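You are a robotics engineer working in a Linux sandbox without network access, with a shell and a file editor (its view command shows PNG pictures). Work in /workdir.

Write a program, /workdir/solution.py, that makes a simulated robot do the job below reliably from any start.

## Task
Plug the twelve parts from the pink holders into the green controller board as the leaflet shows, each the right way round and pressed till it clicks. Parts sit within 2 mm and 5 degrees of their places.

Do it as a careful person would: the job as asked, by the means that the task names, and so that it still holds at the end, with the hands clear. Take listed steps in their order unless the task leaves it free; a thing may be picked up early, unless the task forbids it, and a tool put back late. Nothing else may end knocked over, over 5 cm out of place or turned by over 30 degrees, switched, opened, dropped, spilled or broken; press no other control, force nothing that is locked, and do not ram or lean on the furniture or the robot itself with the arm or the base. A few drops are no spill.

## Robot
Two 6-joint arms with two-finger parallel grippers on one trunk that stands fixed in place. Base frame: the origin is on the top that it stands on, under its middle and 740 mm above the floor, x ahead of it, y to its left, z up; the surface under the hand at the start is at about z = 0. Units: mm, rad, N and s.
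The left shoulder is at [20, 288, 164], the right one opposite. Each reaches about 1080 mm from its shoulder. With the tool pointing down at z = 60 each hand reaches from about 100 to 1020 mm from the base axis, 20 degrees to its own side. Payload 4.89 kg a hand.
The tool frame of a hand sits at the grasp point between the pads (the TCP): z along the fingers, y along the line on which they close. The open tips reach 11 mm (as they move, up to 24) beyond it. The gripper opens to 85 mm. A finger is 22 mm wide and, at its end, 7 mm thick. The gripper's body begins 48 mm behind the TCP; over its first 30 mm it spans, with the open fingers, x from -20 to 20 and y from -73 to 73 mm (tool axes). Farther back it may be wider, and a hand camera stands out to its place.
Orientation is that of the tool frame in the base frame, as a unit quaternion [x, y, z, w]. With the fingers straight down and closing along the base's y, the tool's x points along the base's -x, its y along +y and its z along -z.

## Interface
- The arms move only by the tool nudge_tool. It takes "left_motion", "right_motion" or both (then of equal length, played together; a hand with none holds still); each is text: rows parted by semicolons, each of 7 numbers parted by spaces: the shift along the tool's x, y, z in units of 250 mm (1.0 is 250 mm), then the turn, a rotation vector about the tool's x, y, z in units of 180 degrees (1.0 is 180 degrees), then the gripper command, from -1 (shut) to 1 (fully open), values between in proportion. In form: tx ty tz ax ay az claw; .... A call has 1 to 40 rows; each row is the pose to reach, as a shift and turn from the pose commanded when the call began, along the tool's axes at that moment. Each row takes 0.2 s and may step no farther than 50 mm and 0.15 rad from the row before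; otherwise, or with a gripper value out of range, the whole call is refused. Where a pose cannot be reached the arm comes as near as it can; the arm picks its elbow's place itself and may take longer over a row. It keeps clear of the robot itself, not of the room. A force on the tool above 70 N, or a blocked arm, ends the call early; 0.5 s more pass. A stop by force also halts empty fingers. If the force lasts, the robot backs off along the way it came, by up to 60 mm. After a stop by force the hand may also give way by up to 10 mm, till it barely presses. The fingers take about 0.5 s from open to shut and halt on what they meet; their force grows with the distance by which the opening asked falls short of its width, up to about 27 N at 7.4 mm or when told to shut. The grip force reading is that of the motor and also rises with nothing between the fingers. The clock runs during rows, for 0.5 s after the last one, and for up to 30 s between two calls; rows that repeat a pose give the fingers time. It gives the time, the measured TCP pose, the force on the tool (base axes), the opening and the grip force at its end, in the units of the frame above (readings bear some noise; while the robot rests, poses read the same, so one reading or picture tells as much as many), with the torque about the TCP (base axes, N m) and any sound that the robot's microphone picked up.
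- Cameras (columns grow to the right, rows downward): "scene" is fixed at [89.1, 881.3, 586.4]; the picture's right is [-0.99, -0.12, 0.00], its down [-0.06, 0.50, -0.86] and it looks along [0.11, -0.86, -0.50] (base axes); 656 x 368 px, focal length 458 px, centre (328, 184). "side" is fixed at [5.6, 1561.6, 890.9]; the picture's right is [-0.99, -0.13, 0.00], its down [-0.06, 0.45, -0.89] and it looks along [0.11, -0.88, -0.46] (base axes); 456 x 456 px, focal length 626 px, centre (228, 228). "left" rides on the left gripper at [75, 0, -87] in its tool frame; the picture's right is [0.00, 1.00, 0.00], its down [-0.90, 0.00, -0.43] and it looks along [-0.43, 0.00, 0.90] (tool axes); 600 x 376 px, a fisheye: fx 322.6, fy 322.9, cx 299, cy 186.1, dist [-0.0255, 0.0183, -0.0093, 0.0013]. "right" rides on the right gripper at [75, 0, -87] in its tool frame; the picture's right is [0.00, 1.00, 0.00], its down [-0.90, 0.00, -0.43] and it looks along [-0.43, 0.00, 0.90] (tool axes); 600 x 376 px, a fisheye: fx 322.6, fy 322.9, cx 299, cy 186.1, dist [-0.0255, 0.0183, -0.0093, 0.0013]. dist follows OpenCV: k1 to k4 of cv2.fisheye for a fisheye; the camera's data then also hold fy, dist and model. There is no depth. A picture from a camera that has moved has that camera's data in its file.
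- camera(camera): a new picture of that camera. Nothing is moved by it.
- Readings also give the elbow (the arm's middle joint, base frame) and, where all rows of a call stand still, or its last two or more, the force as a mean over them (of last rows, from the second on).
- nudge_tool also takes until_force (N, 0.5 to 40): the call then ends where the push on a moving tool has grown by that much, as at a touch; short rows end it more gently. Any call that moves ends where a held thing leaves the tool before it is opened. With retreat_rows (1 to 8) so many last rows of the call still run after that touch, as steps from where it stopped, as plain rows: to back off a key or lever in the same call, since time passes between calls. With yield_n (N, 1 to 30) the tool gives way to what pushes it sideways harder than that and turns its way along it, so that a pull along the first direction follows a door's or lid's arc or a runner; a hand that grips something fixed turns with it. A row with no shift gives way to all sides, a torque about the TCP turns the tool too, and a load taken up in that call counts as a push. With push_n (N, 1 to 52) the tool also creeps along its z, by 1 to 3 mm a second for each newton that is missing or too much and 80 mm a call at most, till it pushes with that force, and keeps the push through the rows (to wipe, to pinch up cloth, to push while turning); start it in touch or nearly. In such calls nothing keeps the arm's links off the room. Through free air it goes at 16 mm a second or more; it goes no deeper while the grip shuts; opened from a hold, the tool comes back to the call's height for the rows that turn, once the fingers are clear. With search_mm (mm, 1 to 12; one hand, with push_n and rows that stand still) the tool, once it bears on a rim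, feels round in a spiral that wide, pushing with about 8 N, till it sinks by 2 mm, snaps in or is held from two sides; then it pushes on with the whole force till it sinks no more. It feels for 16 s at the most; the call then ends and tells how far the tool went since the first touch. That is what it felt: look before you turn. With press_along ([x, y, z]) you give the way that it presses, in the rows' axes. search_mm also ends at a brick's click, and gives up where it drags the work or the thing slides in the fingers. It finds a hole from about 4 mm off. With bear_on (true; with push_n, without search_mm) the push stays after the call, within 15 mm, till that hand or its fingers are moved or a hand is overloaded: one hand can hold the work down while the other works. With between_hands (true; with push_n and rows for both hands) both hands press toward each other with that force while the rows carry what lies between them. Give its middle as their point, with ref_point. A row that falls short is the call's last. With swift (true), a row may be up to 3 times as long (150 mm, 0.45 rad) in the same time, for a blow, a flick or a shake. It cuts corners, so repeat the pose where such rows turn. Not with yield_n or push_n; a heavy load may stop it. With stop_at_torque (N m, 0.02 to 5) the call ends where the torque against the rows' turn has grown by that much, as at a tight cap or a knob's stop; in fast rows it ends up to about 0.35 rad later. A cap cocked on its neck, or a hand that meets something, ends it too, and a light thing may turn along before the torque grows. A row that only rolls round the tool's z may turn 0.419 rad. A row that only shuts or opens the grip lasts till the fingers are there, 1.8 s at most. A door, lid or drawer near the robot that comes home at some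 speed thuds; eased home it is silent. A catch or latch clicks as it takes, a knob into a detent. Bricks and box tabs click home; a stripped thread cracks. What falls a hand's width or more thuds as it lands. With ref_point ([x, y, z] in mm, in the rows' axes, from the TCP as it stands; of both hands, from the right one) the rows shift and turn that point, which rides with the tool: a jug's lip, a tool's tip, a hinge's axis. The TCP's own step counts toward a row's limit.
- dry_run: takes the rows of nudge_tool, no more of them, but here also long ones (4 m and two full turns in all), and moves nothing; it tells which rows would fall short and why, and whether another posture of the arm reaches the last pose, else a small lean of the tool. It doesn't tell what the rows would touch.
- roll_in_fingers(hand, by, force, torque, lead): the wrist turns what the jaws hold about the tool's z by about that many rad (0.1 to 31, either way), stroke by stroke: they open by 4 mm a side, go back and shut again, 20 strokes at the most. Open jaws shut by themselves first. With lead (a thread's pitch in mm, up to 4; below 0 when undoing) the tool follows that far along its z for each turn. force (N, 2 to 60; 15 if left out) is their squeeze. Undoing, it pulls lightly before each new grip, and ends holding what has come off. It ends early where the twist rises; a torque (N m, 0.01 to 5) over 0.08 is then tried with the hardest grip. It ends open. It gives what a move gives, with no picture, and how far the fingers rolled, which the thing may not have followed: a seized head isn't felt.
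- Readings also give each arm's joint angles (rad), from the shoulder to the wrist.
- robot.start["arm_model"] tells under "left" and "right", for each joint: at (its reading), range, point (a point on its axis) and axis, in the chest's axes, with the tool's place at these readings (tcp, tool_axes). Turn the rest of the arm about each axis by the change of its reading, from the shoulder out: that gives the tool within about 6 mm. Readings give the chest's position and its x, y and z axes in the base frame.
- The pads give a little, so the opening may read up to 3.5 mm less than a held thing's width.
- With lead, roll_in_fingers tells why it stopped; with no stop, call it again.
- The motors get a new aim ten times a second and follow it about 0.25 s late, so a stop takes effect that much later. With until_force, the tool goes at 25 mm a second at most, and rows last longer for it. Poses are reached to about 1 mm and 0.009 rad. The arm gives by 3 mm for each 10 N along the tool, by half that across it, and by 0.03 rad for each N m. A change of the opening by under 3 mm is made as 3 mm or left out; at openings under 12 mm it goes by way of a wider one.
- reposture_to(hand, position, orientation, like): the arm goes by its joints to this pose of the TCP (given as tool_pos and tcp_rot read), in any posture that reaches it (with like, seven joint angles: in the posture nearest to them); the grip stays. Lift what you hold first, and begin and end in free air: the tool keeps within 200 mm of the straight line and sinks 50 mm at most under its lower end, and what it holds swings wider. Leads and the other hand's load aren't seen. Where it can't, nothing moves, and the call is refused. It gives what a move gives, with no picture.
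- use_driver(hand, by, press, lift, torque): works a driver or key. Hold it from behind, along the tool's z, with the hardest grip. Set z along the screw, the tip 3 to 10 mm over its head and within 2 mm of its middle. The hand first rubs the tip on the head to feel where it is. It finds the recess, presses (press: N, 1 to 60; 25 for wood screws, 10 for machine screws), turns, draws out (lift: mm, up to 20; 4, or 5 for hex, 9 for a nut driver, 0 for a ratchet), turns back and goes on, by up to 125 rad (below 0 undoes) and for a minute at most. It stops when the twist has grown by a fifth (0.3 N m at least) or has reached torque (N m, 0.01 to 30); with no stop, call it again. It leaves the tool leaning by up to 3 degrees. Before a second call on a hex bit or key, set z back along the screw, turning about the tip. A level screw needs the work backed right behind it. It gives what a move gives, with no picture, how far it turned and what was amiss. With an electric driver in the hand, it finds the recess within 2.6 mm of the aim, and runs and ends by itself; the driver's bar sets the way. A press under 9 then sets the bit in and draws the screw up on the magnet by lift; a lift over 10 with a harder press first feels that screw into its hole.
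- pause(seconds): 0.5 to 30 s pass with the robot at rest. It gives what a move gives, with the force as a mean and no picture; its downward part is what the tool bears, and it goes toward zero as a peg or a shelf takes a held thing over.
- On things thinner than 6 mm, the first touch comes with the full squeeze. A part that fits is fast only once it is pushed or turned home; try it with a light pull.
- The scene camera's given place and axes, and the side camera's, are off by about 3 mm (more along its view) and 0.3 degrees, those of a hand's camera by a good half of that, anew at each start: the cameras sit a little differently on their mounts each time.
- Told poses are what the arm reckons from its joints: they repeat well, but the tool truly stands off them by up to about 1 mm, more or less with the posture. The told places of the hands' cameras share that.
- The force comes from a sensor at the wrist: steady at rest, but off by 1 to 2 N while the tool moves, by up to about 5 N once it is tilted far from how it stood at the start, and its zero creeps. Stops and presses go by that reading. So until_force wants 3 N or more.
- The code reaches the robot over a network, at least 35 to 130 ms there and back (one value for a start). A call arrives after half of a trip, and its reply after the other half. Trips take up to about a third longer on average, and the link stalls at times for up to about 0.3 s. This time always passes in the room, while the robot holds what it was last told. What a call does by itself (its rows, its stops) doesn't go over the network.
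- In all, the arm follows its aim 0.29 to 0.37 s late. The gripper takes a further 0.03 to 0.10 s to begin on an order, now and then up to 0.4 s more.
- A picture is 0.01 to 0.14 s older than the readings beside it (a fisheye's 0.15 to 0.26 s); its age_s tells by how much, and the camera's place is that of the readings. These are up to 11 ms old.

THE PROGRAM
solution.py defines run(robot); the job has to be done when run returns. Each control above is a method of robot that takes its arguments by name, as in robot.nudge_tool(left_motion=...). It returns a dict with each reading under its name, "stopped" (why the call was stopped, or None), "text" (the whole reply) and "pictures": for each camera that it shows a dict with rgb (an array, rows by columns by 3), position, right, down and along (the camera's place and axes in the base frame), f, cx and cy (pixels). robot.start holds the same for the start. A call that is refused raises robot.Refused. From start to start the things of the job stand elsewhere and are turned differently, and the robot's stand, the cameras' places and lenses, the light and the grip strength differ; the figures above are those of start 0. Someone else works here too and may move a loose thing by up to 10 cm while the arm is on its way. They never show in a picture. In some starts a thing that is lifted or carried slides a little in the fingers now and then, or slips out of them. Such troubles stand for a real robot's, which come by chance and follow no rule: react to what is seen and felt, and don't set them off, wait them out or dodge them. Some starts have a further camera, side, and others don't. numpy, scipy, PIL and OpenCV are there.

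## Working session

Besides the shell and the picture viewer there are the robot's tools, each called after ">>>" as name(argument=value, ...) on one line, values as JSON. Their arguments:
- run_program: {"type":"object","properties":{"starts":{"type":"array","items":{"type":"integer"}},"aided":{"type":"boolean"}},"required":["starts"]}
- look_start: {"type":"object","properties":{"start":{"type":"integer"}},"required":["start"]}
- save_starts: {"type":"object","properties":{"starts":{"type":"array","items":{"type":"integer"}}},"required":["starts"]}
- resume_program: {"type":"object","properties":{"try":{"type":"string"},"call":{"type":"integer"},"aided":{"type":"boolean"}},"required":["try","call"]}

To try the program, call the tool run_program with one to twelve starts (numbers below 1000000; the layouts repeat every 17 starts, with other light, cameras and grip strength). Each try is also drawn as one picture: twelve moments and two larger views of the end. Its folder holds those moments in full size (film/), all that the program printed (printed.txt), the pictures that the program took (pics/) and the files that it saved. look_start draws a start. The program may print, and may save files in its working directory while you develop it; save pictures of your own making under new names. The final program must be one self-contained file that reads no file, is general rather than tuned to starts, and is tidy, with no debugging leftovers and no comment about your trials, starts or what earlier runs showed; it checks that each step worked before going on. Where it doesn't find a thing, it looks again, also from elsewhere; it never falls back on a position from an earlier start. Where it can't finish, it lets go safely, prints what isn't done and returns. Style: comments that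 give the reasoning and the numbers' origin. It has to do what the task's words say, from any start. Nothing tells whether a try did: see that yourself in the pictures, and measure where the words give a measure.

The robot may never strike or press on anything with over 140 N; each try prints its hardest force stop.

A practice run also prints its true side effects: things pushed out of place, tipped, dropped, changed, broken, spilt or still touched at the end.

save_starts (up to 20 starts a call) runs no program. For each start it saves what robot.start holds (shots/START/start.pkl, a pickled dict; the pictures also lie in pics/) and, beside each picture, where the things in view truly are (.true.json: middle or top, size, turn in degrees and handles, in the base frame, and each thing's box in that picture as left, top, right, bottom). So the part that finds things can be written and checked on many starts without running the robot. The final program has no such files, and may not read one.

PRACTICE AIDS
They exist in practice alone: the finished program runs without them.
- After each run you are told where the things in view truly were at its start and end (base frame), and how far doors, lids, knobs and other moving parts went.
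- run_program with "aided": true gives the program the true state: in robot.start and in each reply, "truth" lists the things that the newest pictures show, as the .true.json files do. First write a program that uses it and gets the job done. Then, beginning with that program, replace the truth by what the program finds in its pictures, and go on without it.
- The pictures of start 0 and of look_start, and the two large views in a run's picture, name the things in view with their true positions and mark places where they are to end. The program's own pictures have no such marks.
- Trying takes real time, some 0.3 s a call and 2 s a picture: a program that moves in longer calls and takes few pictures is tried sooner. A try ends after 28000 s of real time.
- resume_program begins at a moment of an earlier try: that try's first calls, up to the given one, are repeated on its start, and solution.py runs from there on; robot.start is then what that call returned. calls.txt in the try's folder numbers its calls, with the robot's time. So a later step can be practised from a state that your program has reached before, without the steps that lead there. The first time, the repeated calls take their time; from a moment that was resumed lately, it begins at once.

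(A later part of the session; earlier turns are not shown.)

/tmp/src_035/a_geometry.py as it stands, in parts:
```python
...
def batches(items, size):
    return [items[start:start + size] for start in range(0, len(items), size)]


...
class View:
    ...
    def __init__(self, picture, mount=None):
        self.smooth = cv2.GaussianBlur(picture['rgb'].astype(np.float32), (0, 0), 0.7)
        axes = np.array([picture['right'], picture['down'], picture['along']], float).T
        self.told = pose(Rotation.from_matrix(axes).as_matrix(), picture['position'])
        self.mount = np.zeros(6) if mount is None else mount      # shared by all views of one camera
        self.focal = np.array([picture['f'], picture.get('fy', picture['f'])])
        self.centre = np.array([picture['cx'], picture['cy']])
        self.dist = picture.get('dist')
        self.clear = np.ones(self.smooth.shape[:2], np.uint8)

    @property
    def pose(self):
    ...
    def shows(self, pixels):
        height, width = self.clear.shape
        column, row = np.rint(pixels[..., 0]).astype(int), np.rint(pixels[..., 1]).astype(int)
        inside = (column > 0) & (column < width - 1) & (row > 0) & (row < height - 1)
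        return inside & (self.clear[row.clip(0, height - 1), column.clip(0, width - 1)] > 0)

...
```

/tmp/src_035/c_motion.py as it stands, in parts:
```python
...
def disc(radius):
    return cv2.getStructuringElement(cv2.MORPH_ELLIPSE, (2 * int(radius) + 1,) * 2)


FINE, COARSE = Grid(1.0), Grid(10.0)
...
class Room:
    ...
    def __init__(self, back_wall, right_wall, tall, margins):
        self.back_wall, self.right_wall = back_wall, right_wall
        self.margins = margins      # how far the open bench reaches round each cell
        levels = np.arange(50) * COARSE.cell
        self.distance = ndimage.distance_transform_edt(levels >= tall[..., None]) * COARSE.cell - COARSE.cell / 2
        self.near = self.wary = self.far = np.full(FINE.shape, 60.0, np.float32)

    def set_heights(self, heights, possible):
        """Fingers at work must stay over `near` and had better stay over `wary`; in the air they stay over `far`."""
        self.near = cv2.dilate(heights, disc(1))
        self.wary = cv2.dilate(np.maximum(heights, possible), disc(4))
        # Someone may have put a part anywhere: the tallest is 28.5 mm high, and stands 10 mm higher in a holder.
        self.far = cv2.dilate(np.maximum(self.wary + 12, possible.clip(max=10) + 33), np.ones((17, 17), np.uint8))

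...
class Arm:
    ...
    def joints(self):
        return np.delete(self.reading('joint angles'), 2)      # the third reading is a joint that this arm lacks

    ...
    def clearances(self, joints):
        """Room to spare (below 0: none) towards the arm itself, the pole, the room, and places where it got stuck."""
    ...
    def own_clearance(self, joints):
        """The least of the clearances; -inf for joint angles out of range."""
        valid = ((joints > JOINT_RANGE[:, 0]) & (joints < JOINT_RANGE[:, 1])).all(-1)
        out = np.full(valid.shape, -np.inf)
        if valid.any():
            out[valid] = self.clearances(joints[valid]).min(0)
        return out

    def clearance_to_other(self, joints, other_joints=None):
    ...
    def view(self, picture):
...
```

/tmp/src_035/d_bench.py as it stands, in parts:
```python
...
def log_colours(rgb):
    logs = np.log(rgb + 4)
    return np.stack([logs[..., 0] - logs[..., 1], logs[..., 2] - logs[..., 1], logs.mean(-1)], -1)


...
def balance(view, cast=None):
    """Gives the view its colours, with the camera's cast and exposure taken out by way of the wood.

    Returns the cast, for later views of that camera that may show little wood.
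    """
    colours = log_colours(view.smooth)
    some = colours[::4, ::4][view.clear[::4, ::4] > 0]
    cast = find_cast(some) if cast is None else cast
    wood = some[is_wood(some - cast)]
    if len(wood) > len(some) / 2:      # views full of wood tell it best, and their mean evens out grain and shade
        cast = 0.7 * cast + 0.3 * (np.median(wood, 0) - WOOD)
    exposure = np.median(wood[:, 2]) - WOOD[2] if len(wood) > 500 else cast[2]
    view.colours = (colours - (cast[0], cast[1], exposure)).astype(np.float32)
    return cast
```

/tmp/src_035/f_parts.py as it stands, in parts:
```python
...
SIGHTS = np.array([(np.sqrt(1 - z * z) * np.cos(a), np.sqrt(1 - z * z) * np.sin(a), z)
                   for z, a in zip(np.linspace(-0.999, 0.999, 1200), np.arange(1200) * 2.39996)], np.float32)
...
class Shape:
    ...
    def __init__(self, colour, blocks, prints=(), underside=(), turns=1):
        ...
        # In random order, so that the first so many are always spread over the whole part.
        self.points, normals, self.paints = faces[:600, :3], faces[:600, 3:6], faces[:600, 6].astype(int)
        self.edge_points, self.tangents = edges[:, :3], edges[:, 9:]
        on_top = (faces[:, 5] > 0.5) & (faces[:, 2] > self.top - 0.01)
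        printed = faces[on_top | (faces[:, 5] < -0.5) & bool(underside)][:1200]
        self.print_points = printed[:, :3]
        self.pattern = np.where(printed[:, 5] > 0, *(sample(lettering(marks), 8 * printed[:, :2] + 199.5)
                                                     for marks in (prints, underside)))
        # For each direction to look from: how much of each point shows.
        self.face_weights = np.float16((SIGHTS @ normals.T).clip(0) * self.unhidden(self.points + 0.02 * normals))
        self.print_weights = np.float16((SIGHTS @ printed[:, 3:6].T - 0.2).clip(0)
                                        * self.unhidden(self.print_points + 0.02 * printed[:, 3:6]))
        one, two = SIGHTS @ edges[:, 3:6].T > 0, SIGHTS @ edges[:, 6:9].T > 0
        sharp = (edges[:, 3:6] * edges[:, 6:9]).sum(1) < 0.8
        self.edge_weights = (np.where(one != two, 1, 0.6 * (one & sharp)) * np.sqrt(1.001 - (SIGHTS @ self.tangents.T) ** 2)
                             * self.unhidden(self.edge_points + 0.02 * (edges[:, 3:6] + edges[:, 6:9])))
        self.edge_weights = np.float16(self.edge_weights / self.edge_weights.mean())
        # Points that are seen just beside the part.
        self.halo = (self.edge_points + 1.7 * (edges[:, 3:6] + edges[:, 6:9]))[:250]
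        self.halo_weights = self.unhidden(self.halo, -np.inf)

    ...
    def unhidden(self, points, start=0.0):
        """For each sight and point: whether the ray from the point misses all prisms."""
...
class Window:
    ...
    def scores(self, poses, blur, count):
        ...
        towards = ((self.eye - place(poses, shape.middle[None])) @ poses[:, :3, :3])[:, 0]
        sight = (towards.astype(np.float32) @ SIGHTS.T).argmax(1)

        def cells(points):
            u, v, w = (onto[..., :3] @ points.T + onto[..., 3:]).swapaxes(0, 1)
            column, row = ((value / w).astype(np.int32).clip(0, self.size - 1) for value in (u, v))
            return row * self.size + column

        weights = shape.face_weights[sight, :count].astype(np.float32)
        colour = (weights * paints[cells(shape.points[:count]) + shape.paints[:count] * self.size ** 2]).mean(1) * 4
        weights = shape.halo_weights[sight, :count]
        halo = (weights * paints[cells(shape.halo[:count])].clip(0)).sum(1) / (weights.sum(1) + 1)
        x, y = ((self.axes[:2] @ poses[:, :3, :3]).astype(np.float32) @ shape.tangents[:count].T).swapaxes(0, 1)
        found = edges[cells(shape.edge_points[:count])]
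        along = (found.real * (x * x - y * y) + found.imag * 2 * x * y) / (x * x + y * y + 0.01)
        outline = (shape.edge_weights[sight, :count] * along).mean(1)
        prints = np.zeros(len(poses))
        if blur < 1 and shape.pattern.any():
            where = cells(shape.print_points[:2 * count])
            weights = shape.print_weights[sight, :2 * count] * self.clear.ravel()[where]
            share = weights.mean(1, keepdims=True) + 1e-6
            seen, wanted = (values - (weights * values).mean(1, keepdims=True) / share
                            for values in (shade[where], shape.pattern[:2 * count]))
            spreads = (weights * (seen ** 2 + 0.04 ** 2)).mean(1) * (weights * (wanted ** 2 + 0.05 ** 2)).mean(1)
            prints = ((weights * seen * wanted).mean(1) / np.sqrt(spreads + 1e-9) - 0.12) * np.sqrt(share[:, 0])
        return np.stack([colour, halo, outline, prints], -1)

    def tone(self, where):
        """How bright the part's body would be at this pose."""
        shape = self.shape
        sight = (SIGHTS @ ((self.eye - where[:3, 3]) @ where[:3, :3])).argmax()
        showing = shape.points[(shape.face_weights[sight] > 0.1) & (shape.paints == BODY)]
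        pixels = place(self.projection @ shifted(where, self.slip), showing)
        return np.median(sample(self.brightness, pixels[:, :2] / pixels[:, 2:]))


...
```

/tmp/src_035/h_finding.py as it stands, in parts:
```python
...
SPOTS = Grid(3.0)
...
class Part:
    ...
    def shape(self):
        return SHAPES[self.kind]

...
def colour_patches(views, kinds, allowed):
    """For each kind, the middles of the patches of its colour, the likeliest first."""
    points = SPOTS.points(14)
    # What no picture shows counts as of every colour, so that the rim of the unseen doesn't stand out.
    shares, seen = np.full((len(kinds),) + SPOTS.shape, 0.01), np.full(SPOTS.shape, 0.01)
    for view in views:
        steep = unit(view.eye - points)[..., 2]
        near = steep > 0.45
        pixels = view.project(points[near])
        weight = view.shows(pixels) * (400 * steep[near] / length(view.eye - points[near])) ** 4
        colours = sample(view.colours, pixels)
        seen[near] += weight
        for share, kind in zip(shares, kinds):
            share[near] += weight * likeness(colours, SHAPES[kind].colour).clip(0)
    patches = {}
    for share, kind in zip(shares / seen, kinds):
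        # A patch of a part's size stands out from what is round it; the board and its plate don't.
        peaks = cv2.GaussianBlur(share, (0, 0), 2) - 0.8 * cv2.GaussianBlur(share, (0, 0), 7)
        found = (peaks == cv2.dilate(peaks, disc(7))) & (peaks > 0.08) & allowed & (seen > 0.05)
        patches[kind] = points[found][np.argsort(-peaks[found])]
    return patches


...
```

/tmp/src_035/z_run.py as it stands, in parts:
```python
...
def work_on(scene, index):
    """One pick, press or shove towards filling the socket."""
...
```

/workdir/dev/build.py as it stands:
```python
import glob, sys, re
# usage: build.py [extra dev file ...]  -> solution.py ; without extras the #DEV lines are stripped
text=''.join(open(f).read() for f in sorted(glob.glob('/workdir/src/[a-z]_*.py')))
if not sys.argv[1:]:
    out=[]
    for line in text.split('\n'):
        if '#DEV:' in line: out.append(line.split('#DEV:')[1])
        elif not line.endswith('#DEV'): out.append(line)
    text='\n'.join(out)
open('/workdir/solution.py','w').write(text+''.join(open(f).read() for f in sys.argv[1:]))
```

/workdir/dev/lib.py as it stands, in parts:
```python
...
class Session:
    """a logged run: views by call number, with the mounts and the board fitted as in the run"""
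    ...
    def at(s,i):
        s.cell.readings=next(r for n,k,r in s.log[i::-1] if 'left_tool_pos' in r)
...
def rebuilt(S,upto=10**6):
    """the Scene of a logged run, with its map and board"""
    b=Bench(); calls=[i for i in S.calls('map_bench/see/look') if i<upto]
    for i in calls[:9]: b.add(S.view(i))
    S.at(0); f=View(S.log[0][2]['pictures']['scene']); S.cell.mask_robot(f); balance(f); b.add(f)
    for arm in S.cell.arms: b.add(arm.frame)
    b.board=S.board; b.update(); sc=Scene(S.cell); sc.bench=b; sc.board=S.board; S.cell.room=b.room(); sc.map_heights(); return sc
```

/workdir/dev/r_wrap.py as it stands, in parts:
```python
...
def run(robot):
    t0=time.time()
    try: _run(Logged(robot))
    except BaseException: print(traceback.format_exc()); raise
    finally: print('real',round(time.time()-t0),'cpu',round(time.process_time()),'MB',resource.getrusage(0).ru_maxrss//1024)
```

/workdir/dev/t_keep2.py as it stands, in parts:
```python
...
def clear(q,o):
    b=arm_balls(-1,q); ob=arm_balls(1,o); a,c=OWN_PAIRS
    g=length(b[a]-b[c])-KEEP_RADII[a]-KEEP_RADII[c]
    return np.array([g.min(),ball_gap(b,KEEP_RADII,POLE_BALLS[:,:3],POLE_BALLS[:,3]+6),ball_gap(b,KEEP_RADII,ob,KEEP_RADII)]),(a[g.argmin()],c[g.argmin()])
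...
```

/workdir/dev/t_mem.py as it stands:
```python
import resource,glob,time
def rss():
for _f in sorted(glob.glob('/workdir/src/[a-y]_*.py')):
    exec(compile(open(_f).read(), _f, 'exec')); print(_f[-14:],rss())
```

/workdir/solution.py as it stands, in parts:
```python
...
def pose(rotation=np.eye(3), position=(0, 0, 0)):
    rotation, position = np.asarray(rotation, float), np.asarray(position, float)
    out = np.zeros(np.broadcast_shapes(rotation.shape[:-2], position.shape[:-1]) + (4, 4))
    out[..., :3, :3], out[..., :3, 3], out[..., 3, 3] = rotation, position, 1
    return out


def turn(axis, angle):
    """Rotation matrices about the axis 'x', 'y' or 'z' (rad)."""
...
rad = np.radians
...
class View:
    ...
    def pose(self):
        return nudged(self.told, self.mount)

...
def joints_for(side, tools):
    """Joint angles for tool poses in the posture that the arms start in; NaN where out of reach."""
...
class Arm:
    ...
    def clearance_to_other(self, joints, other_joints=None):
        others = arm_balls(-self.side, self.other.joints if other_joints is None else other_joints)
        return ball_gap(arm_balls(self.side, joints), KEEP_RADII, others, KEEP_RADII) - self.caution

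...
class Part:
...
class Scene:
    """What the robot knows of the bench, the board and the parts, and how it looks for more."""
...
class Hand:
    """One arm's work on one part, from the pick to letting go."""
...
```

```bash
cd /workdir && python - <<'EOF'
p='src/c_motion.py'; s=open(p).read()
s=s.replace("""        out = np.full(valid.shape, -np.inf)
        if valid.any():
            out[valid] = self.clearances(joints[valid]).min(0)
        return out
""","""        out = np.full(valid.shape, -np.inf)
        if valid.any():
            out[valid] = np.concatenate([self.clearances(some).min(0) for some in batches(joints[valid], 200)])
        return out
""")
open(p,'w').write(s)
EOF
python dev/build.py dev/r_wrap.py
cat > dev/t_mem2.py <<'EOF'
import glob,time,pickle,sys,builtins,tracemalloc,functools
for _f in sorted(glob.glob('/workdir/src/[a-z]_*.py')):
    exec(compile(open(_f).read(), _f, 'exec'))
print=lambda *a:None
tracemalloc.start(); peaks={}
def watch(owner,name):
    f=owner[name] if isinstance(owner,dict) else getattr(owner,name)
    def g(*a,**k):
        c=tracemalloc.get_traced_memory()[0]; tracemalloc.reset_peak(); r=f(*a,**k); p=tracemalloc.get_traced_memory()[1]
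        e=peaks.setdefault(name,[0,0]); e[0]=max(e[0],(p-c)>>20); e[1]=max(e[1],p>>20); return r
    owner.__setitem__(name,g) if isinstance(owner,dict) else setattr(owner,name,g)
for n in('viewpoints','colour_patches','fit_board','rough_board','room_costs','arm_costs'): watch(globals(),n)
for o,n in((Bench,'room'),(Bench,'add'),(Bench,'update'),(Scene,'map_heights'),(Arm,'route'),(Search,'roughly'),(Search,'exactly'),(Search,'__init__'),(Scene,'free_spots'),(Arm,'view')): watch(o,n)
class Rob:
    class Refused(Exception): pass
    def __init__(s): s.f=open(f'/workdir/runs/{sys.argv[1]}/log.pkl','rb'); s.start=pickle.load(s.f)[2]; s.n=0
    def __getattr__(s,name):
        def call(**k):
            tag,kk,r=pickle.load(s.f); s.n+=1
            if s.n in(37,45): builtins.print(*tracemalloc.take_snapshot().statistics('lineno')[:8],sep='\n')
            if s.n>int(sys.argv[2]): builtins.print(peaks,k==kk); raise SystemExit
            return r
        return call
run(Rob())
EOF
python dev/t_mem2.py 034_start441 45 & python dev/t_mem.py 034_start441 62; wait
```

```text
1 277 277 nudge_tool:first_look/slide 
6 310 310 nudge_tool:map_bench/see/go/go_joints 
8 268 314 nudge_tool:map_bench/see/go/go_joints 
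10 291 319 nudge_tool:map_bench/see/go/go_joints 
14 323 323 nudge_tool:map_bench/see/go/go_joints 
16 294 328 nudge_tool:map_bench/see/go/go_joints 
18 337 337 nudge_tool:map_bench/see/make_way/go_joints 
21 320 342 nudge_tool:map_bench/see/go/go_joints 
23 353 353 nudge_tool:measure_board/see/make_way/go_joints 
38 350 409 nudge_tool:examine/see/go/go_joints 
end 63 409 True 83.777801636
/workdir/src/d_bench.py:136: size=38.7 MiB, count=30, average=1322 KiB
/workdir/src/a_geometry.py:93: size=38.7 MiB, count=30, average=1322 KiB
/workdir/src/c_motion.py:62: size=9453 KiB, count=3, average=3151 KiB
/workdir/src/c_motion.py:64: size=9453 KiB, count=2, average=4727 KiB
/workdir/src/c_motion.py:61: size=9453 KiB, count=2, average=4727 KiB
/workdir/src/d_bench.py:54: size=4727 KiB, count=6, average=788 KiB
/workdir/src/c_motion.py:64: size=9453 KiB, count=3, average=3151 KiB
/workdir/src/c_motion.py:62: size=9453 KiB, count=2, average=4727 KiB
/workdir/src/c_motion.py:61: size=9453 KiB, count=2, average=4727 KiB
/workdir/src/d_bench.py:136: size=5288 KiB, count=4, average=1322 KiB
/workdir/src/a_geometry.py:93: size=5288 KiB, count=4, average=1322 KiB
/workdir/src/d_bench.py:54: size=4727 KiB, count=6, average=788 KiB
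/workdir/dev/t_mem2.py:16: size=2662 KiB, count=427, average=6384 B
{'view': [13, 140], 'add': [19, 119], 'update': [7, 106], 'room': [66, 165], 'viewpoints': [47, 170], 'route': [6, 129], 'map_heights': [64, 187], 'rough_board': [11, 143], 'fit_board': [4, 136], 'colour_patches': [63, 213], '__init__': [19, 177], 'roughly': [21, 172], 'exactly': [12, 127], 'free_spots': [17, 74], 'room_costs': [9, 66], 'arm_costs': [6, 63]} True
```

```bash
cd /workdir && grep -n "\.smooth\|\.colours" src/*.py; python - <<'EOF'
def sub(p,a,b):
    s=open(p).read(); assert s.count(a)==1,(p,a); open(p,'w').write(s.replace(a,b))
sub('src/a_geometry.py',"""        self.smooth = cv2.GaussianBlur(picture['rgb'].astype(np.float32), (0, 0), 0.7)
""","""        self.rgb = picture['rgb']      # what is derived from it takes eight times the memory, and isn't kept
        self.cast = (0, 0, 0)
""")
sub('src/a_geometry.py',"""np.ones(self.smooth.shape[:2], np.uint8)

""","""np.ones(self.rgb.shape[:2], np.uint8)

    @property
    def smooth(self):
        return cv2.GaussianBlur(self.rgb.astype(np.float32), (0, 0), 0.7)

    @property
    def colours(self):
        return log_colours(self.smooth) - np.float32(self.cast)

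""")
sub('src/d_bench.py',"""    colours = log_colours(view.smooth)
    some = colours[::4, ::4][view.clear[::4, ::4] > 0]
""","""    some = log_colours(view.smooth[::4, ::4][view.clear[::4, ::4] > 0])
""")
sub('src/d_bench.py',"""    view.colours = (colours - (cast[0], cast[1], exposure)).astype(np.float32)
""","""    view.cast = cast[0], cast[1], exposure
""")
sub('src/d_bench.py','''"""Gives the view its colours, with the camera's cast and exposure taken out by way of the wood.''','''"""Takes the camera's cast and exposure out of the view's colours, by way of the wood.''')
sub('src/h_finding.py',"""np.full((len(kinds),) + SPOTS.shape, 0.01), np.full(SPOTS.shape, 0.01)""","""np.full((len(kinds),) + SPOTS.shape, 0.01, np.float32), np.full(SPOTS.shape, 0.01)""")
sub('src/h_finding.py',"""    for share, kind in zip(shares / seen, kinds):
""","""    shares /= seen
    for share, kind in zip(shares, kinds):
""")
EOF
python dev/t_mem2.py 034_start441 45 | tail -1 & python dev/t_mem.py 034_start441 62; wait
```

```text
src/a_geometry.py:93:        self.smooth = cv2.GaussianBlur(picture['rgb'].astype(np.float32), (0, 0), 0.7)
src/a_geometry.py:100:        self.clear = np.ones(self.smooth.shape[:2], np.uint8)
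src/d_bench.py:65:            count += weight * test(sample(view.colours, pixels))
src/d_bench.py:129:    colours = log_colours(view.smooth)
src/d_bench.py:136:    view.colours = (colours - (cast[0], cast[1], exposure)).astype(np.float32)
src/e_board.py:88:    colours = sample(view.smooth, np.array([lines - beside, lines, lines + beside])).mean(0)
src/e_board.py:132:    white = sample(view.smooth, pixels).min(-1)
src/f_parts.py:197:        colours = sample(view.colours, pixels)
src/f_parts.py:209:        logs = cv2.GaussianBlur(np.log(sample(view.smooth, pixels) + 12), (0, 0), 0.3 * pixel)
src/h_finding.py:54:        colours = sample(view.colours, pixels)
1 222 268 nudge_tool:first_look/slide 
6 278 292 nudge_tool:map_bench/see/go/go_joints 
8 256 301 nudge_tool:map_bench/see/go/go_joints 
end 63 301 True 82.306322521
{'view': [5, 71], 'add': [19, 72], 'update': [7, 60], 'room': [66, 119], 'viewpoints': [47, 102], 'route': [6, 69], 'map_heights': [64, 114], 'rough_board': [11, 70], 'fit_board': [7, 66], 'colour_patches': [46, 123], '__init__': [19, 132], 'roughly': [21, 100], 'exactly': [12, 108], 'free_spots': [17, 63], 'room_costs': [9, 56], 'arm_costs': [6, 53]} True
```

```bash
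cd /workdir && python - <<'EOF'
def sub(p,a,b):
    s=open(p).read(); assert s.count(a)==1,(p,a); open(p,'w').write(s.replace(a,b))
p='src/f_parts.py'
sub(p,"""        # For each direction to look from: how much of each point shows.
        self.face_weights = np.float16((SIGHTS @ normals.T).clip(0) * self.unhidden(self.points + 0.02 * normals))
        self.print_weights = np.float16((SIGHTS @ printed[:, 3:6].T - 0.2).clip(0)
                                        * self.unhidden(self.print_points + 0.02 * printed[:, 3:6]))
""","""        # For each direction to look from: how much of each point shows. These tables are large, hence the small types.
        self.face_weights = np.uint8(255 * (SIGHTS @ normals.T).clip(0) * self.unhidden(self.points + 0.02 * normals) + 0.5)
        self.print_weights = np.uint8(255 * (SIGHTS @ printed[:, 3:6].T - 0.2).clip(0)
                                      * self.unhidden(self.print_points + 0.02 * printed[:, 3:6]) + 0.5)
""")
sub(p,"shape.face_weights[sight, :count].astype(np.float32)","shape.face_weights[sight, :count] / np.float32(255)")
sub(p,"shape.print_weights[sight, :2 * count] * self.clear.ravel()[where]","shape.print_weights[sight, :2 * count] * self.clear.ravel()[where] / 255")
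sub(p,"(shape.face_weights[sight] > 0.1)","(shape.face_weights[sight] > 25)")
p='src/c_motion.py'
sub(p,"""        self.near = self.wary = self.far = np.full(FINE.shape, 60.0, np.float32)""","""        self.near = self.wary = self.far = np.broadcast_to(np.float32(60), FINE.shape)""")
sub(p,"""        self.near = cv2.dilate(heights, disc(1))
        self.wary = cv2.dilate(np.maximum(heights, possible), disc(4))
""","""        del self.near, self.wary, self.far      # they are large
        self.near = cv2.dilate(heights, disc(1))
        self.wary = cv2.dilate(np.maximum(heights, possible), disc(4))
""")
EOF
grep -n "weights" src/*.py | grep -E "face_w|print_w"; python dev/build.py && python dev/lint.py; python dev/t_mem.py 034_start441 62 v | grep -v "^ *[0-9]* [0-9]* [0-9]* nudge" | cut -c1-200 & python dev/t_mem.py 034_start303 62; wait;  head -14 runs/034_start441/out.txt | cut -c1-200
```

```text
src/f_parts.py:62:        self.face_weights = np.uint8(255 * (SIGHTS @ normals.T).clip(0) * self.unhidden(self.points + 0.02 * normals) + 0.5)
src/f_parts.py:63:        self.print_weights = np.uint8(255 * (SIGHTS @ printed[:, 3:6].T - 0.2).clip(0)
src/f_parts.py:240:        weights = shape.face_weights[sight, :count] / np.float32(255)
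src/f_parts.py:251:            weights = shape.print_weights[sight, :2 * count] * self.clear.ravel()[where] / 255
src/f_parts.py:263:        showing = shape.points[(shape.face_weights[sight] > 25) & (shape.paints == BODY)]
board 0.52 [310.14756372 -38.71015595  -0.35532916] 6 [ 9.58146441e-02 -2.23867328e-01 -2.13676856e+00  2.81100232e-04
  1.74359819e-03  1.86065758e-03] [ 1.33623302e+00  4.56661274e-01 -9.08262890e-01 -2.39515052e-03
  2.42959115e-03  1.18944269e-03]
   found cpu [319. 108.  13.] 0.57 motor [169. 309.  13.] 0.50 radio [413. -61.  10.] 0.49 knob [ 427. -119.   11.] 0.49 relay [ 167. -127.   14.] 0.46 tilt [413. 221.   9.] 0.44 terminal [250. 132.  
('radio', -87, 53) 74.5
   examine radio n2 [413.5 -61.4   9.5] yaw 69 z 1.00 c 0.49 lead 0.18
   examine knob n2 [419.3 -63.5  10.1] yaw -105 z -0.05 c 0.34 lead 0.00
   move left cost 2.8 plugs True width 20.0 play 5.0 lean 0 tilt 0 goal tilt 0 [363.  48.  13.]
   hover 0.61 [-5.13079318e-01  1.48053734e+00  3.38429162e-09  2.40741746e-10
 -3.57575654e-10  1.92927635e-01]
   down [ 0.28  0.33  0.07 -0.   -0.   -0.  ] None
   gap 20.4 of 20.0 force [-0.4 -0.7  0. ] 30.0
   held 0.35 slid 0.0 [ 4.02490644e-02 -6.18197559e-01  5.14078593e-15] [ 0.   0.6 -0. ]
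   board 0.60 [ 0.3   0.05  0.    0.    0.   -0.  ]
   aim [0.6  0.13 8.56]
   push [0.   0.03 0.46] [-1.6 -1.   1. ] snap [[-0.7, 0.0, -5.4]] it sank and bears again, or is held from two sides; the comm
('cpu', -29, 53) 144.7
   examine cpu n2 [318.4 106.5  11.9] yaw 178 z 0.88 c 0.63 lead 0.37
   move left cost 3.2 plugs True width 34.0 play 5.0 lean 0 tilt 28 goal tilt 0 [363. -10.  13.]
end 63 283 True 84.527914706
1 195 241 nudge_tool:first_look/slide 
6 240 251 nudge_tool:map_bench/see/go/go_joints 
8 269 269 nudge_tool:map_bench/see/go/go_joints 
10 240 274 nudge_tool:map_bench/see/go/go_joints 
12 241 282 nudge_tool:map_bench/see/go/go_joints 
end 63 282 True 85.595272916
[37] board 0.52 [310.15 -38.71  -0.36] 6 [ 0.1  -0.22 -2.14  0.    0.    0.  ] [ 1.34  0.46 -0.91 -0.    0.    0.  ]
[37]    found cpu [319. 108.  13.] 0.57 motor [169. 309.  13.] 0.50 radio [413. -61.  10.] 0.48 knob [ 427. -119.   11.] 0.47 relay [ 167. -127.   14.] 0.46 tilt [413. 221.   9.] 0.45 terminal [250. 1
[37] ('radio', -87, 53) 74.5
[41]    examine radio n2 [413.5 -61.4   9.5] yaw 70 z 1.00 c 0.49 lead 0.22
[41]    examine knob n2 [418.9 -63.2   9.6] yaw -109 z -0.04 c 0.39 lead 0.78
[41]    move left cost 2.8 plugs True width 20.0 play 5.0 lean 0 tilt 0 goal tilt 0 [363.  48.  13.]
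[45]    hover 0.61 [-0.54  1.46  0.    0.   -0.    0.1 ]
[47]    down [ 0.25  0.33  0.07 -0.   -0.   -0.  ] None
[48]    gap 20.4 of 20.0 force [-0.4 -0.7  0. ] 30.0
[53]    held 0.36 slid 0.0 [ 0.04 -0.65 -0.  ] [-0.   0.9  0. ]
[53]    board 0.60 [ 0.3   0.05  0.    0.    0.   -0.  ]
[54]    aim [0.54 0.16 8.56]
[55]    push [-0.06  0.06  0.46] [-1.6 -1.   1. ] snap [[-0.7, 0.0, -5.4]] it sank and bears again, or is held from two sides; the comm
[57] ('cpu', -29, 53) 144.7
```

```bash
cd /workdir && python dev/build.py dev/r_wrap.py
```

```text
(no output)
```

>>> run_program(starts=[510,501,507])

```text
start 510: the program ran to its end; ended at 808 s after 350 calls; force stops 0; side effects: none; picture: runs/036_start510/film.png
truly, at the start (base frame, mm): radio card middle [94.0, 92.0, 10.0], turned 60.0 degrees; processor module middle [335.0, 376.0, 8.0], turned -174.0 degrees; display module middle [209.0, -319.0, 20.0], turned 59.0 degrees; buzzer middle [215.0, -405.0, 10.0], turned -5.0 degrees; motor driver middle [270.0, 373.0, 11.0], turned -63.0 degrees; tilt sensor middle [54.0, 240.0, 8.0], turned -51.0 degrees; speed knob middle [375.0, -39.0, 9.0], turned 118.0 degrees; motor driver middle [195.0, -134.0, 12.0], turned 77.0 degrees; terminal block middle [145.0, 23.0, 11.0], turned 123.0 degrees; fuse middle [369.0, 155.0, 13.0], turned -177.0 degrees; relay middle [130.0, -201.0, 24.0], turned -113.0 degrees; terminal block middle [368.0, 48.0, 11.0], turned 24.0 degrees; controller leaflet middle [525.0, 47.0, 133.0], turned -96.0 degrees
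truly, at the end (base frame, mm): radio card middle [313.0, 97.0, 23.0], turned -90.0 degrees; processor module middle [313.0, 39.0, 22.0], turned -90.0 degrees; display module middle [313.0, -19.0, 24.0], turned -90.0 degrees; buzzer middle [313.0, -77.0, 24.0], turned -89.0 degrees; motor driver middle [263.0, -77.0, 26.0], turned -90.0 degrees; tilt sensor middle [263.0, 39.0, 22.0], turned -90.0 degrees; speed knob middle [263.0, -19.0, 29.0], turned -88.0 degrees; motor driver middle [263.0, 97.0, 26.0], turned -90.0 degrees; terminal block middle [213.0, 97.0, 24.0], turned -90.0 degrees; fuse middle [213.0, 39.0, 27.0], turned 91.0 degrees; relay middle [213.0, -19.0, 28.0], turned -90.0 degrees; terminal block middle [213.0, -77.0, 24.0], turned -90.0 degrees

start 501: the program ran to its end; ended at 1005 s after 430 calls; force stops 0; side effects: none; picture: runs/036_start501/film.png
truly, at the start (base frame, mm): radio card middle [289.0, 99.0, 12.0], turned -171.0 degrees; processor module middle [168.0, 342.0, 8.0], turned -37.0 degrees; display module middle [378.0, -346.0, 10.0], turned -60.0 degrees; buzzer middle [144.0, -120.0, 12.0], turned -34.0 degrees; motor driver middle [47.0, 114.0, 12.0], turned 62.0 degrees; tilt sensor middle [57.0, 210.0, 8.0], turned 26.0 degrees; speed knob middle [365.0, -13.0, 9.0], turned -176.0 degrees; motor driver middle [243.0, -231.0, 22.0], turned -43.0 degrees; terminal block middle [123.0, 102.0, 11.0], turned 152.0 degrees; fuse middle [134.0, -38.0, 13.0], turned -149.0 degrees; relay middle [319.0, -437.0, 14.0], turned 51.0 degrees; terminal block middle [321.0, -203.0, 8.0], turned 23.0 degrees; controller leaflet middle [516.0, -85.0, 133.0], turned -88.0 degrees; module holder middle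 [245.0, 210.0, 8.0], turned -90.0 degrees
truly, at the end (base frame, mm): radio card middle [313.0, 47.0, 23.0], turned -90.0 degrees; processor module middle [313.0, -11.0, 22.0], turned -90.0 degrees; display module middle [313.0, -69.0, 24.0], turned -90.0 degrees; buzzer middle [313.0, -127.0, 24.0], turned -90.0 degrees; motor driver middle [263.0, 47.0, 26.0], turned -91.0 degrees; tilt sensor middle [263.0, -11.0, 22.0], turned -90.0 degrees; speed knob middle [263.0, -69.0, 29.0], turned -90.0 degrees; motor driver middle [263.0, -127.0, 26.0], turned -90.0 degrees; terminal block middle [213.0, 47.0, 24.0], turned -90.0 degrees; fuse middle [212.0, -11.0, 27.0], turned -90.0 degrees; relay middle [213.0, -69.0, 28.0], turned -90.0 degrees; terminal block middle [213.0, -127.0, 24.0], turned -90.0 degrees

start 507: the program ran to its end; ended at 1212 s after 530 calls; force stops 0; side effects: none; picture: runs/036_start507/film.png
truly, at the start (base frame, mm): radio card middle [214.0, -68.0, 10.0], turned 0.0 degrees; processor module middle [74.0, 231.0, 8.0], turned 164.0 degrees; display module middle [123.0, -131.0, 10.0], turned 27.0 degrees; buzzer middle [195.0, -284.0, 10.0], turned -117.0 degrees; motor driver middle [335.0, -233.0, 15.0], turned 146.0 degrees; tilt sensor middle [417.0, 72.0, 8.0], turned 37.0 degrees; speed knob middle [241.0, -374.0, 19.0], turned 13.0 degrees; motor driver middle [231.0, -484.0, 12.0], turned 121.0 degrees; terminal block middle [436.0, -17.0, 11.0], turned 174.0 degrees; fuse middle [389.0, 237.0, 13.0], turned -125.0 degrees; relay middle [392.0, -322.0, 14.0], turned -78.0 degrees; terminal block middle [163.0, 48.0, 11.0], turned -1.0 degrees; controller leaflet middle [570.0, -167.0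, 133.0], turned -89.0 degrees; module holder middle [295.0, -340.0, 8.0], turned -90.0 degrees
truly, at the end (base frame, mm): radio card middle [363.0, -3.0, 23.0], turned -90.0 degrees; processor module middle [363.0, -61.0, 22.0], turned -90.0 degrees; display module middle [363.0, -119.0, 24.0], turned -89.0 degrees; buzzer middle [363.0, -177.0, 24.0], turned -91.0 degrees; motor driver middle [313.0, -3.0, 26.0], turned -90.0 degrees; tilt sensor middle [313.0, -61.0, 22.0], turned -89.0 degrees; speed knob middle [313.0, -119.0, 29.0], turned -91.0 degrees; motor driver middle [313.0, -177.0, 26.0], turned -90.0 degrees; terminal block middle [263.0, -177.0, 24.0], turned -90.0 degrees; fuse middle [263.0, -61.0, 27.0], turned -89.0 degrees; relay middle [263.0, -119.0, 28.0], turned -90.0 degrees; terminal block middle [263.0, -3.0, 24.0], turned -90.0 degrees
```

```bash
cd /workdir; for r in runs/036_start*; do echo "== $r"; grep -E "TROUBLE|shove|SKEW|RENAMED|see:|real |HEARD|Not done|STOPPED" $r/out.txt | cut -c1-170; grep -E "^\[[0-9]+\] \('" $r/out.txt | sed -E "s/.*\('([a-z]+)'.*/\1/" | tr '\n' ' '; echo; done; grep -A22 "('buzzer'" runs/036_start510/out.txt | cut -c1-160
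```

```text
== runs/036_start501
[338]    STOPPED stopped in row 12 (right hand): the held thing left the tool; the commanded pose is now the measured one
[339] TROUBLE the right hand has lost its load
[430] real 1295 cpu 77 MB 301
radio cpu display buzzer tilt knob motor motor fuse relay terminal terminal 
== runs/036_start507
[128]    see: the left hand stopped 70 mm short (None)
[145]    STOPPED stopped in row 3 (right hand): the held thing left the tool; the commanded pose is now the measured one
[146] TROUBLE the right hand has lost its load
[261]    STOPPED stopped in row 6 (left hand): the held thing left the tool; the commanded pose is now the measured one
[262] TROUBLE the left hand has lost its load
[530] real 1647 cpu 112 MB 305
radio cpu display buzzer tilt knob motor motor fuse relay terminal terminal 
== runs/036_start510
[350] real 1075 cpu 64 MB 286
radio cpu display buzzer tilt knob motor motor fuse relay terminal terminal 
[103] ('buzzer', 87, 53) 250.1
[108]    examine buzzer n2 [ 215.5 -406.4   10.3] yaw -5 z 1.00 c 0.55 lead 0.19
[108]    move left cost 7.0 plugs True width 24.0 play 5.0 lean 15 tilt 15 goal tilt 15 [313. -78.  14.]
[111]    hover 0.66 [-0.24  0.3  -0.   -0.   -0.    0.57]
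[113]    down [-0.27  0.13 -0.26 -0.    0.    0.  ] None
[114]    gap 23.5 of 24.0 force [ 0.9 -1.1 -0.1] 23.9
[118]    held 0.38 slid 0.0 [-0.25  0.2  -0.  ] [-0.   1.8 -0. ]
[118]    board 0.43 [-0.15  0.25 -0.    0.    0.    0.  ]
[119]    aim [-0.05  0.34  9.49]
[120]    push [ 0.15  0.54 -1.21] [0.5 0.9 0.1] snap [[0.2, -0.3, -5.4]] it sank and bears again, or is held from two sides; the comm
[120]    push [ 0.15  0.54 -1.21] [0.5 0.9 0.1] snap [[0.2, -0.3, -5.4]] it sank and bears again, or is held from two sides; the comm
[122] ('tilt', -29, 3) 289.1
[128]    examine tilt n2 [ 54.5 238.8   8.4] yaw -50 z 1.00 c 0.74 lead 0.33
[128]    move right cost 2.3 plugs True width 22.0 play 5.0 lean 0 tilt 0 goal tilt 0 [263.  38.  14.]
[133]    hover 0.63 [ 0.03 -0.86  0.   -0.    0.    0.11]
[135]    down [-0.25 -0.2  -0.23 -0.    0.    0.  ] None
[136]    gap 22.0 of 22.0 force [ 0.5 -0.8  1. ] 24.2
[140]    held 0.36 slid 0.0 [-0.79  0.03 -0.  ] [ 0.  1. -0.]
[140]    board 0.55 [ 0.34 -0.08  0.    0.    0.   -0.  ]
[141]    aim [-0.29  0.3   8.33]
[142]    push [ 0.11 -0.3  -0.77] [-0.5 -1.5  1.2] snap [[-0.1, -0.2, -4.8]]  it sank and bears again, or is held from two sides; the com
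[144] ('knob', 29, 3) 334.5
[149]    examine knob n2 [375.7 -40.3   8.6] yaw 116 z 1.00 c 0.53 lead 0.18
```

```bash
cd /workdir && cat > dev/t_corner4.py <<'EOF'
exec(open('/workdir/dev/lib.py').read())
for f in ('/workdir/src/z_run.py',): exec(open(f).read())
S=Session('036_start510'); sc=rebuilt(S); S.at(102); cell=sc.cell; cell.readings=dict(cell.readings)
low=[]
def play(arm,tools,**o):
    T=np.array(tools); q=joints_for(arm.side,T); d=cell.daring; cell.daring=0
    low.append((arm.name,len(T),round(min(arm.clearances(q)[:2].min(),arm.clearance_to_other(q).min()),1))); cell.daring=d
    r=cell.readings; r[arm.name+'_tool_pos']=T[-1,:3,3]; r[arm.name+'_tcp_rot']=Rotation.from_matrix(T[-1,:3,:3]).as_quat()
    r[arm.name+'_joint angles']=np.insert(q[-1],2,0); r[arm.name+'_finger_gap']=arm.opening or 24; r['stopped']=None; return r
Arm.play=play; Hand.last_look=lambda s:None; Hand.measure_hold=lambda s,v:None
Arm.look=lambda s:s.frame
Scene.part_for=lambda s,i:part; Scene.map_bench=lambda s,*a:[1]
part=Part('buzzer',pose(turn('z',rad(45)),(157,-484,0)),1); part.examined=True; sc.loose=[part]
try: work_on(sc,3)
except Trouble as t: print('Trouble',t)
print(low,cell.daring,part.middle,part.cornered)
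EOF
timeout 100 python dev/t_corner4.py 2>&1 | tail -20 | cut -c1-600; python dev/build.py && python dev/lint.py; diff /tmp/final_035.py solution.py; cp solution.py /tmp/final_037.py; md5sum solution.py
```

```text
   move right cost 9.5 plugs False width 24.0 play 5.0 lean 30 tilt 30 goal tilt 30 [ 426. -328.    0.]
   down [ 0. -0.  0. -0. -0.  0.] None
   gap 24.0 of 24.0 force [ 0.8 -1.3 -0.1] 0.2
   set down [ 0.  0. -8.] [ 0.8 -1.3 -0.1]
[('right', 3, np.float64(77.8)), ('left', 20, np.float64(70.8)), ('right', 21, np.float64(63.1)), ('right', 20, np.float64(-2.6)), ('right', 2, np.float64(1.6)), ('right', 3, np.float64(3.8)), ('right', 3, np.float64(4.3)), ('right', 6, np.float64(-2.6)), ('right', 12, np.float64(-1.0)), ('right', 12, np.float64(69.3)), ('right', 3, np.float64(69.3)), ('right', 2, np.float64(69.3)), ('right', 10, np.float64(69.3)), ('right', 3, np.float64(69.3)), ('right', 6, np.float64(69.3))] 0 [ 426.   -328.      2.25] False
93c93,94
<         self.smooth = cv2.GaussianBlur(picture['rgb'].astype(np.float32), (0, 0), 0.7)
---
>         self.rgb = picture['rgb']      # what is derived from it takes eight times the memory, and isn't kept
>         self.cast = (0, 0, 0)
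100c101,109
<         self.clear = np.ones(self.smooth.shape[:2], np.uint8)
---
>         self.clear = np.ones(self.rgb.shape[:2], np.uint8)
> 
>     @property
>     def smooth(self):
>         return cv2.GaussianBlur(self.rgb.astype(np.float32), (0, 0), 0.7)
> 
>     @property
>     def colours(self):
>         return log_colours(self.smooth) - np.float32(self.cast)
317c326
<         self.near = self.wary = self.far = np.full(FINE.shape, 60.0, np.float32)
---
>         self.near = self.wary = self.far = np.broadcast_to(np.float32(60), FINE.shape)
320a330
>         del self.near, self.wary, self.far      # they are large
383c393
<         return 8 * min(len(self.blocked), 3)
---
>         return 8 * min(len(self.blocked), 3) - self.cell.daring
400c410
<             out[valid] = self.clearances(joints[valid]).min(0)
---
>             out[valid] = np.concatenate([self.clearances(some).min(0) for some in batches(joints[valid], 200)])
569a580
>         self.daring = 0      # by how much less room than usual is reckoned between the robot's own parts
745c756
<     """Gives the view its colours, with the camera's cast and exposure taken out by way of the wood.
---
>     """Takes the camera's cast and exposure out of the view's colours, by way of the wood.
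749,750c760
<     colours = log_colours(view.smooth)
<     some = colours[::4, ::4][view.clear[::4, ::4] > 0]
---
>     some = log_colours(view.smooth[::4, ::4][view.clear[::4, ::4] > 0])
756c766
<     view.colours = (colours - (cast[0], cast[1], exposure)).astype(np.float32)
---
>     view.cast = cast[0], cast[1], exposure
987,990c997,1000
<         # For each direction to look from: how much of each point shows.
<         self.face_weights = np.float16((SIGHTS @ normals.T).clip(0) * self.unhidden(self.points + 0.02 * normals))
<         self.print_weights = np.float16((SIGHTS @ printed[:, 3:6].T - 0.2).clip(0)
<                                         * self.unhidden(self.print_points + 0.02 * printed[:, 3:6]))
---
>         # For each direction to look from: how much of each point shows. These tables are large, hence the small types.
>         self.face_weights = np.uint8(255 * (SIGHTS @ normals.T).clip(0) * self.unhidden(self.points + 0.02 * normals) + 0.5)
>         self.print_weights = np.uint8(255 * (SIGHTS @ printed[:, 3:6].T - 0.2).clip(0)
>                                       * self.unhidden(self.print_points + 0.02 * printed[:, 3:6]) + 0.5)
1166c1176
<         weights = shape.face_weights[sight, :count].astype(np.float32)
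---
>         weights = shape.face_weights[sight, :count] / np.float32(255)
1177c1187
<             weights = shape.print_weights[sight, :2 * count] * self.clear.ravel()[where]
---
>             weights = shape.print_weights[sight, :2 * count] * self.clear.ravel()[where] / 255
1189c1199
<         showing = shape.points[(shape.face_weights[sight] > 0.1) & (shape.paints == BODY)]
---
>         showing = shape.points[(shape.face_weights[sight] > 25) & (shape.paints == BODY)]
1427c1437
<     shares, seen = np.full((len(kinds),) + SPOTS.shape, 0.01), np.full(SPOTS.shape, 0.01)
---
>     shares, seen = np.full((len(kinds),) + SPOTS.shape, 0.01, np.float32), np.full(SPOTS.shape, 0.01)
1438c1448,1449
<     for share, kind in zip(shares / seen, kinds):
---
>     shares /= seen
>     for share, kind in zip(shares, kinds):
2347a2359,2375
> def squeeze_in(scene, part, index):
>     """The last resort for a part beside an arm's column; True if it has clicked home.
> 
>     The robot mostly needs 10 to 25 mm less room than KEEP_RADII allow for; where it doesn't, it only stops short.
>     """
>     try:
>         for daring in (6, 12, 20):
>             scene.cell.daring = daring
>             move = scene.planner(part, index).next_move()
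>             if move:
>                 part.cornered = False
>                 return Hand(scene, part, index, move).work()
>     finally:
>         scene.cell.daring = 0
>     raise Stuck(f'no way to get at the {part.kind}')
> 
> 
2368c2396,2399
<             shove(scene, part)
---
>             try:
>                 shove(scene, part)
>             except Stuck:
>                 home = squeeze_in(scene, part, index)
c8c1e68d8c442e4df1199980e844d1ea  solution.py
```

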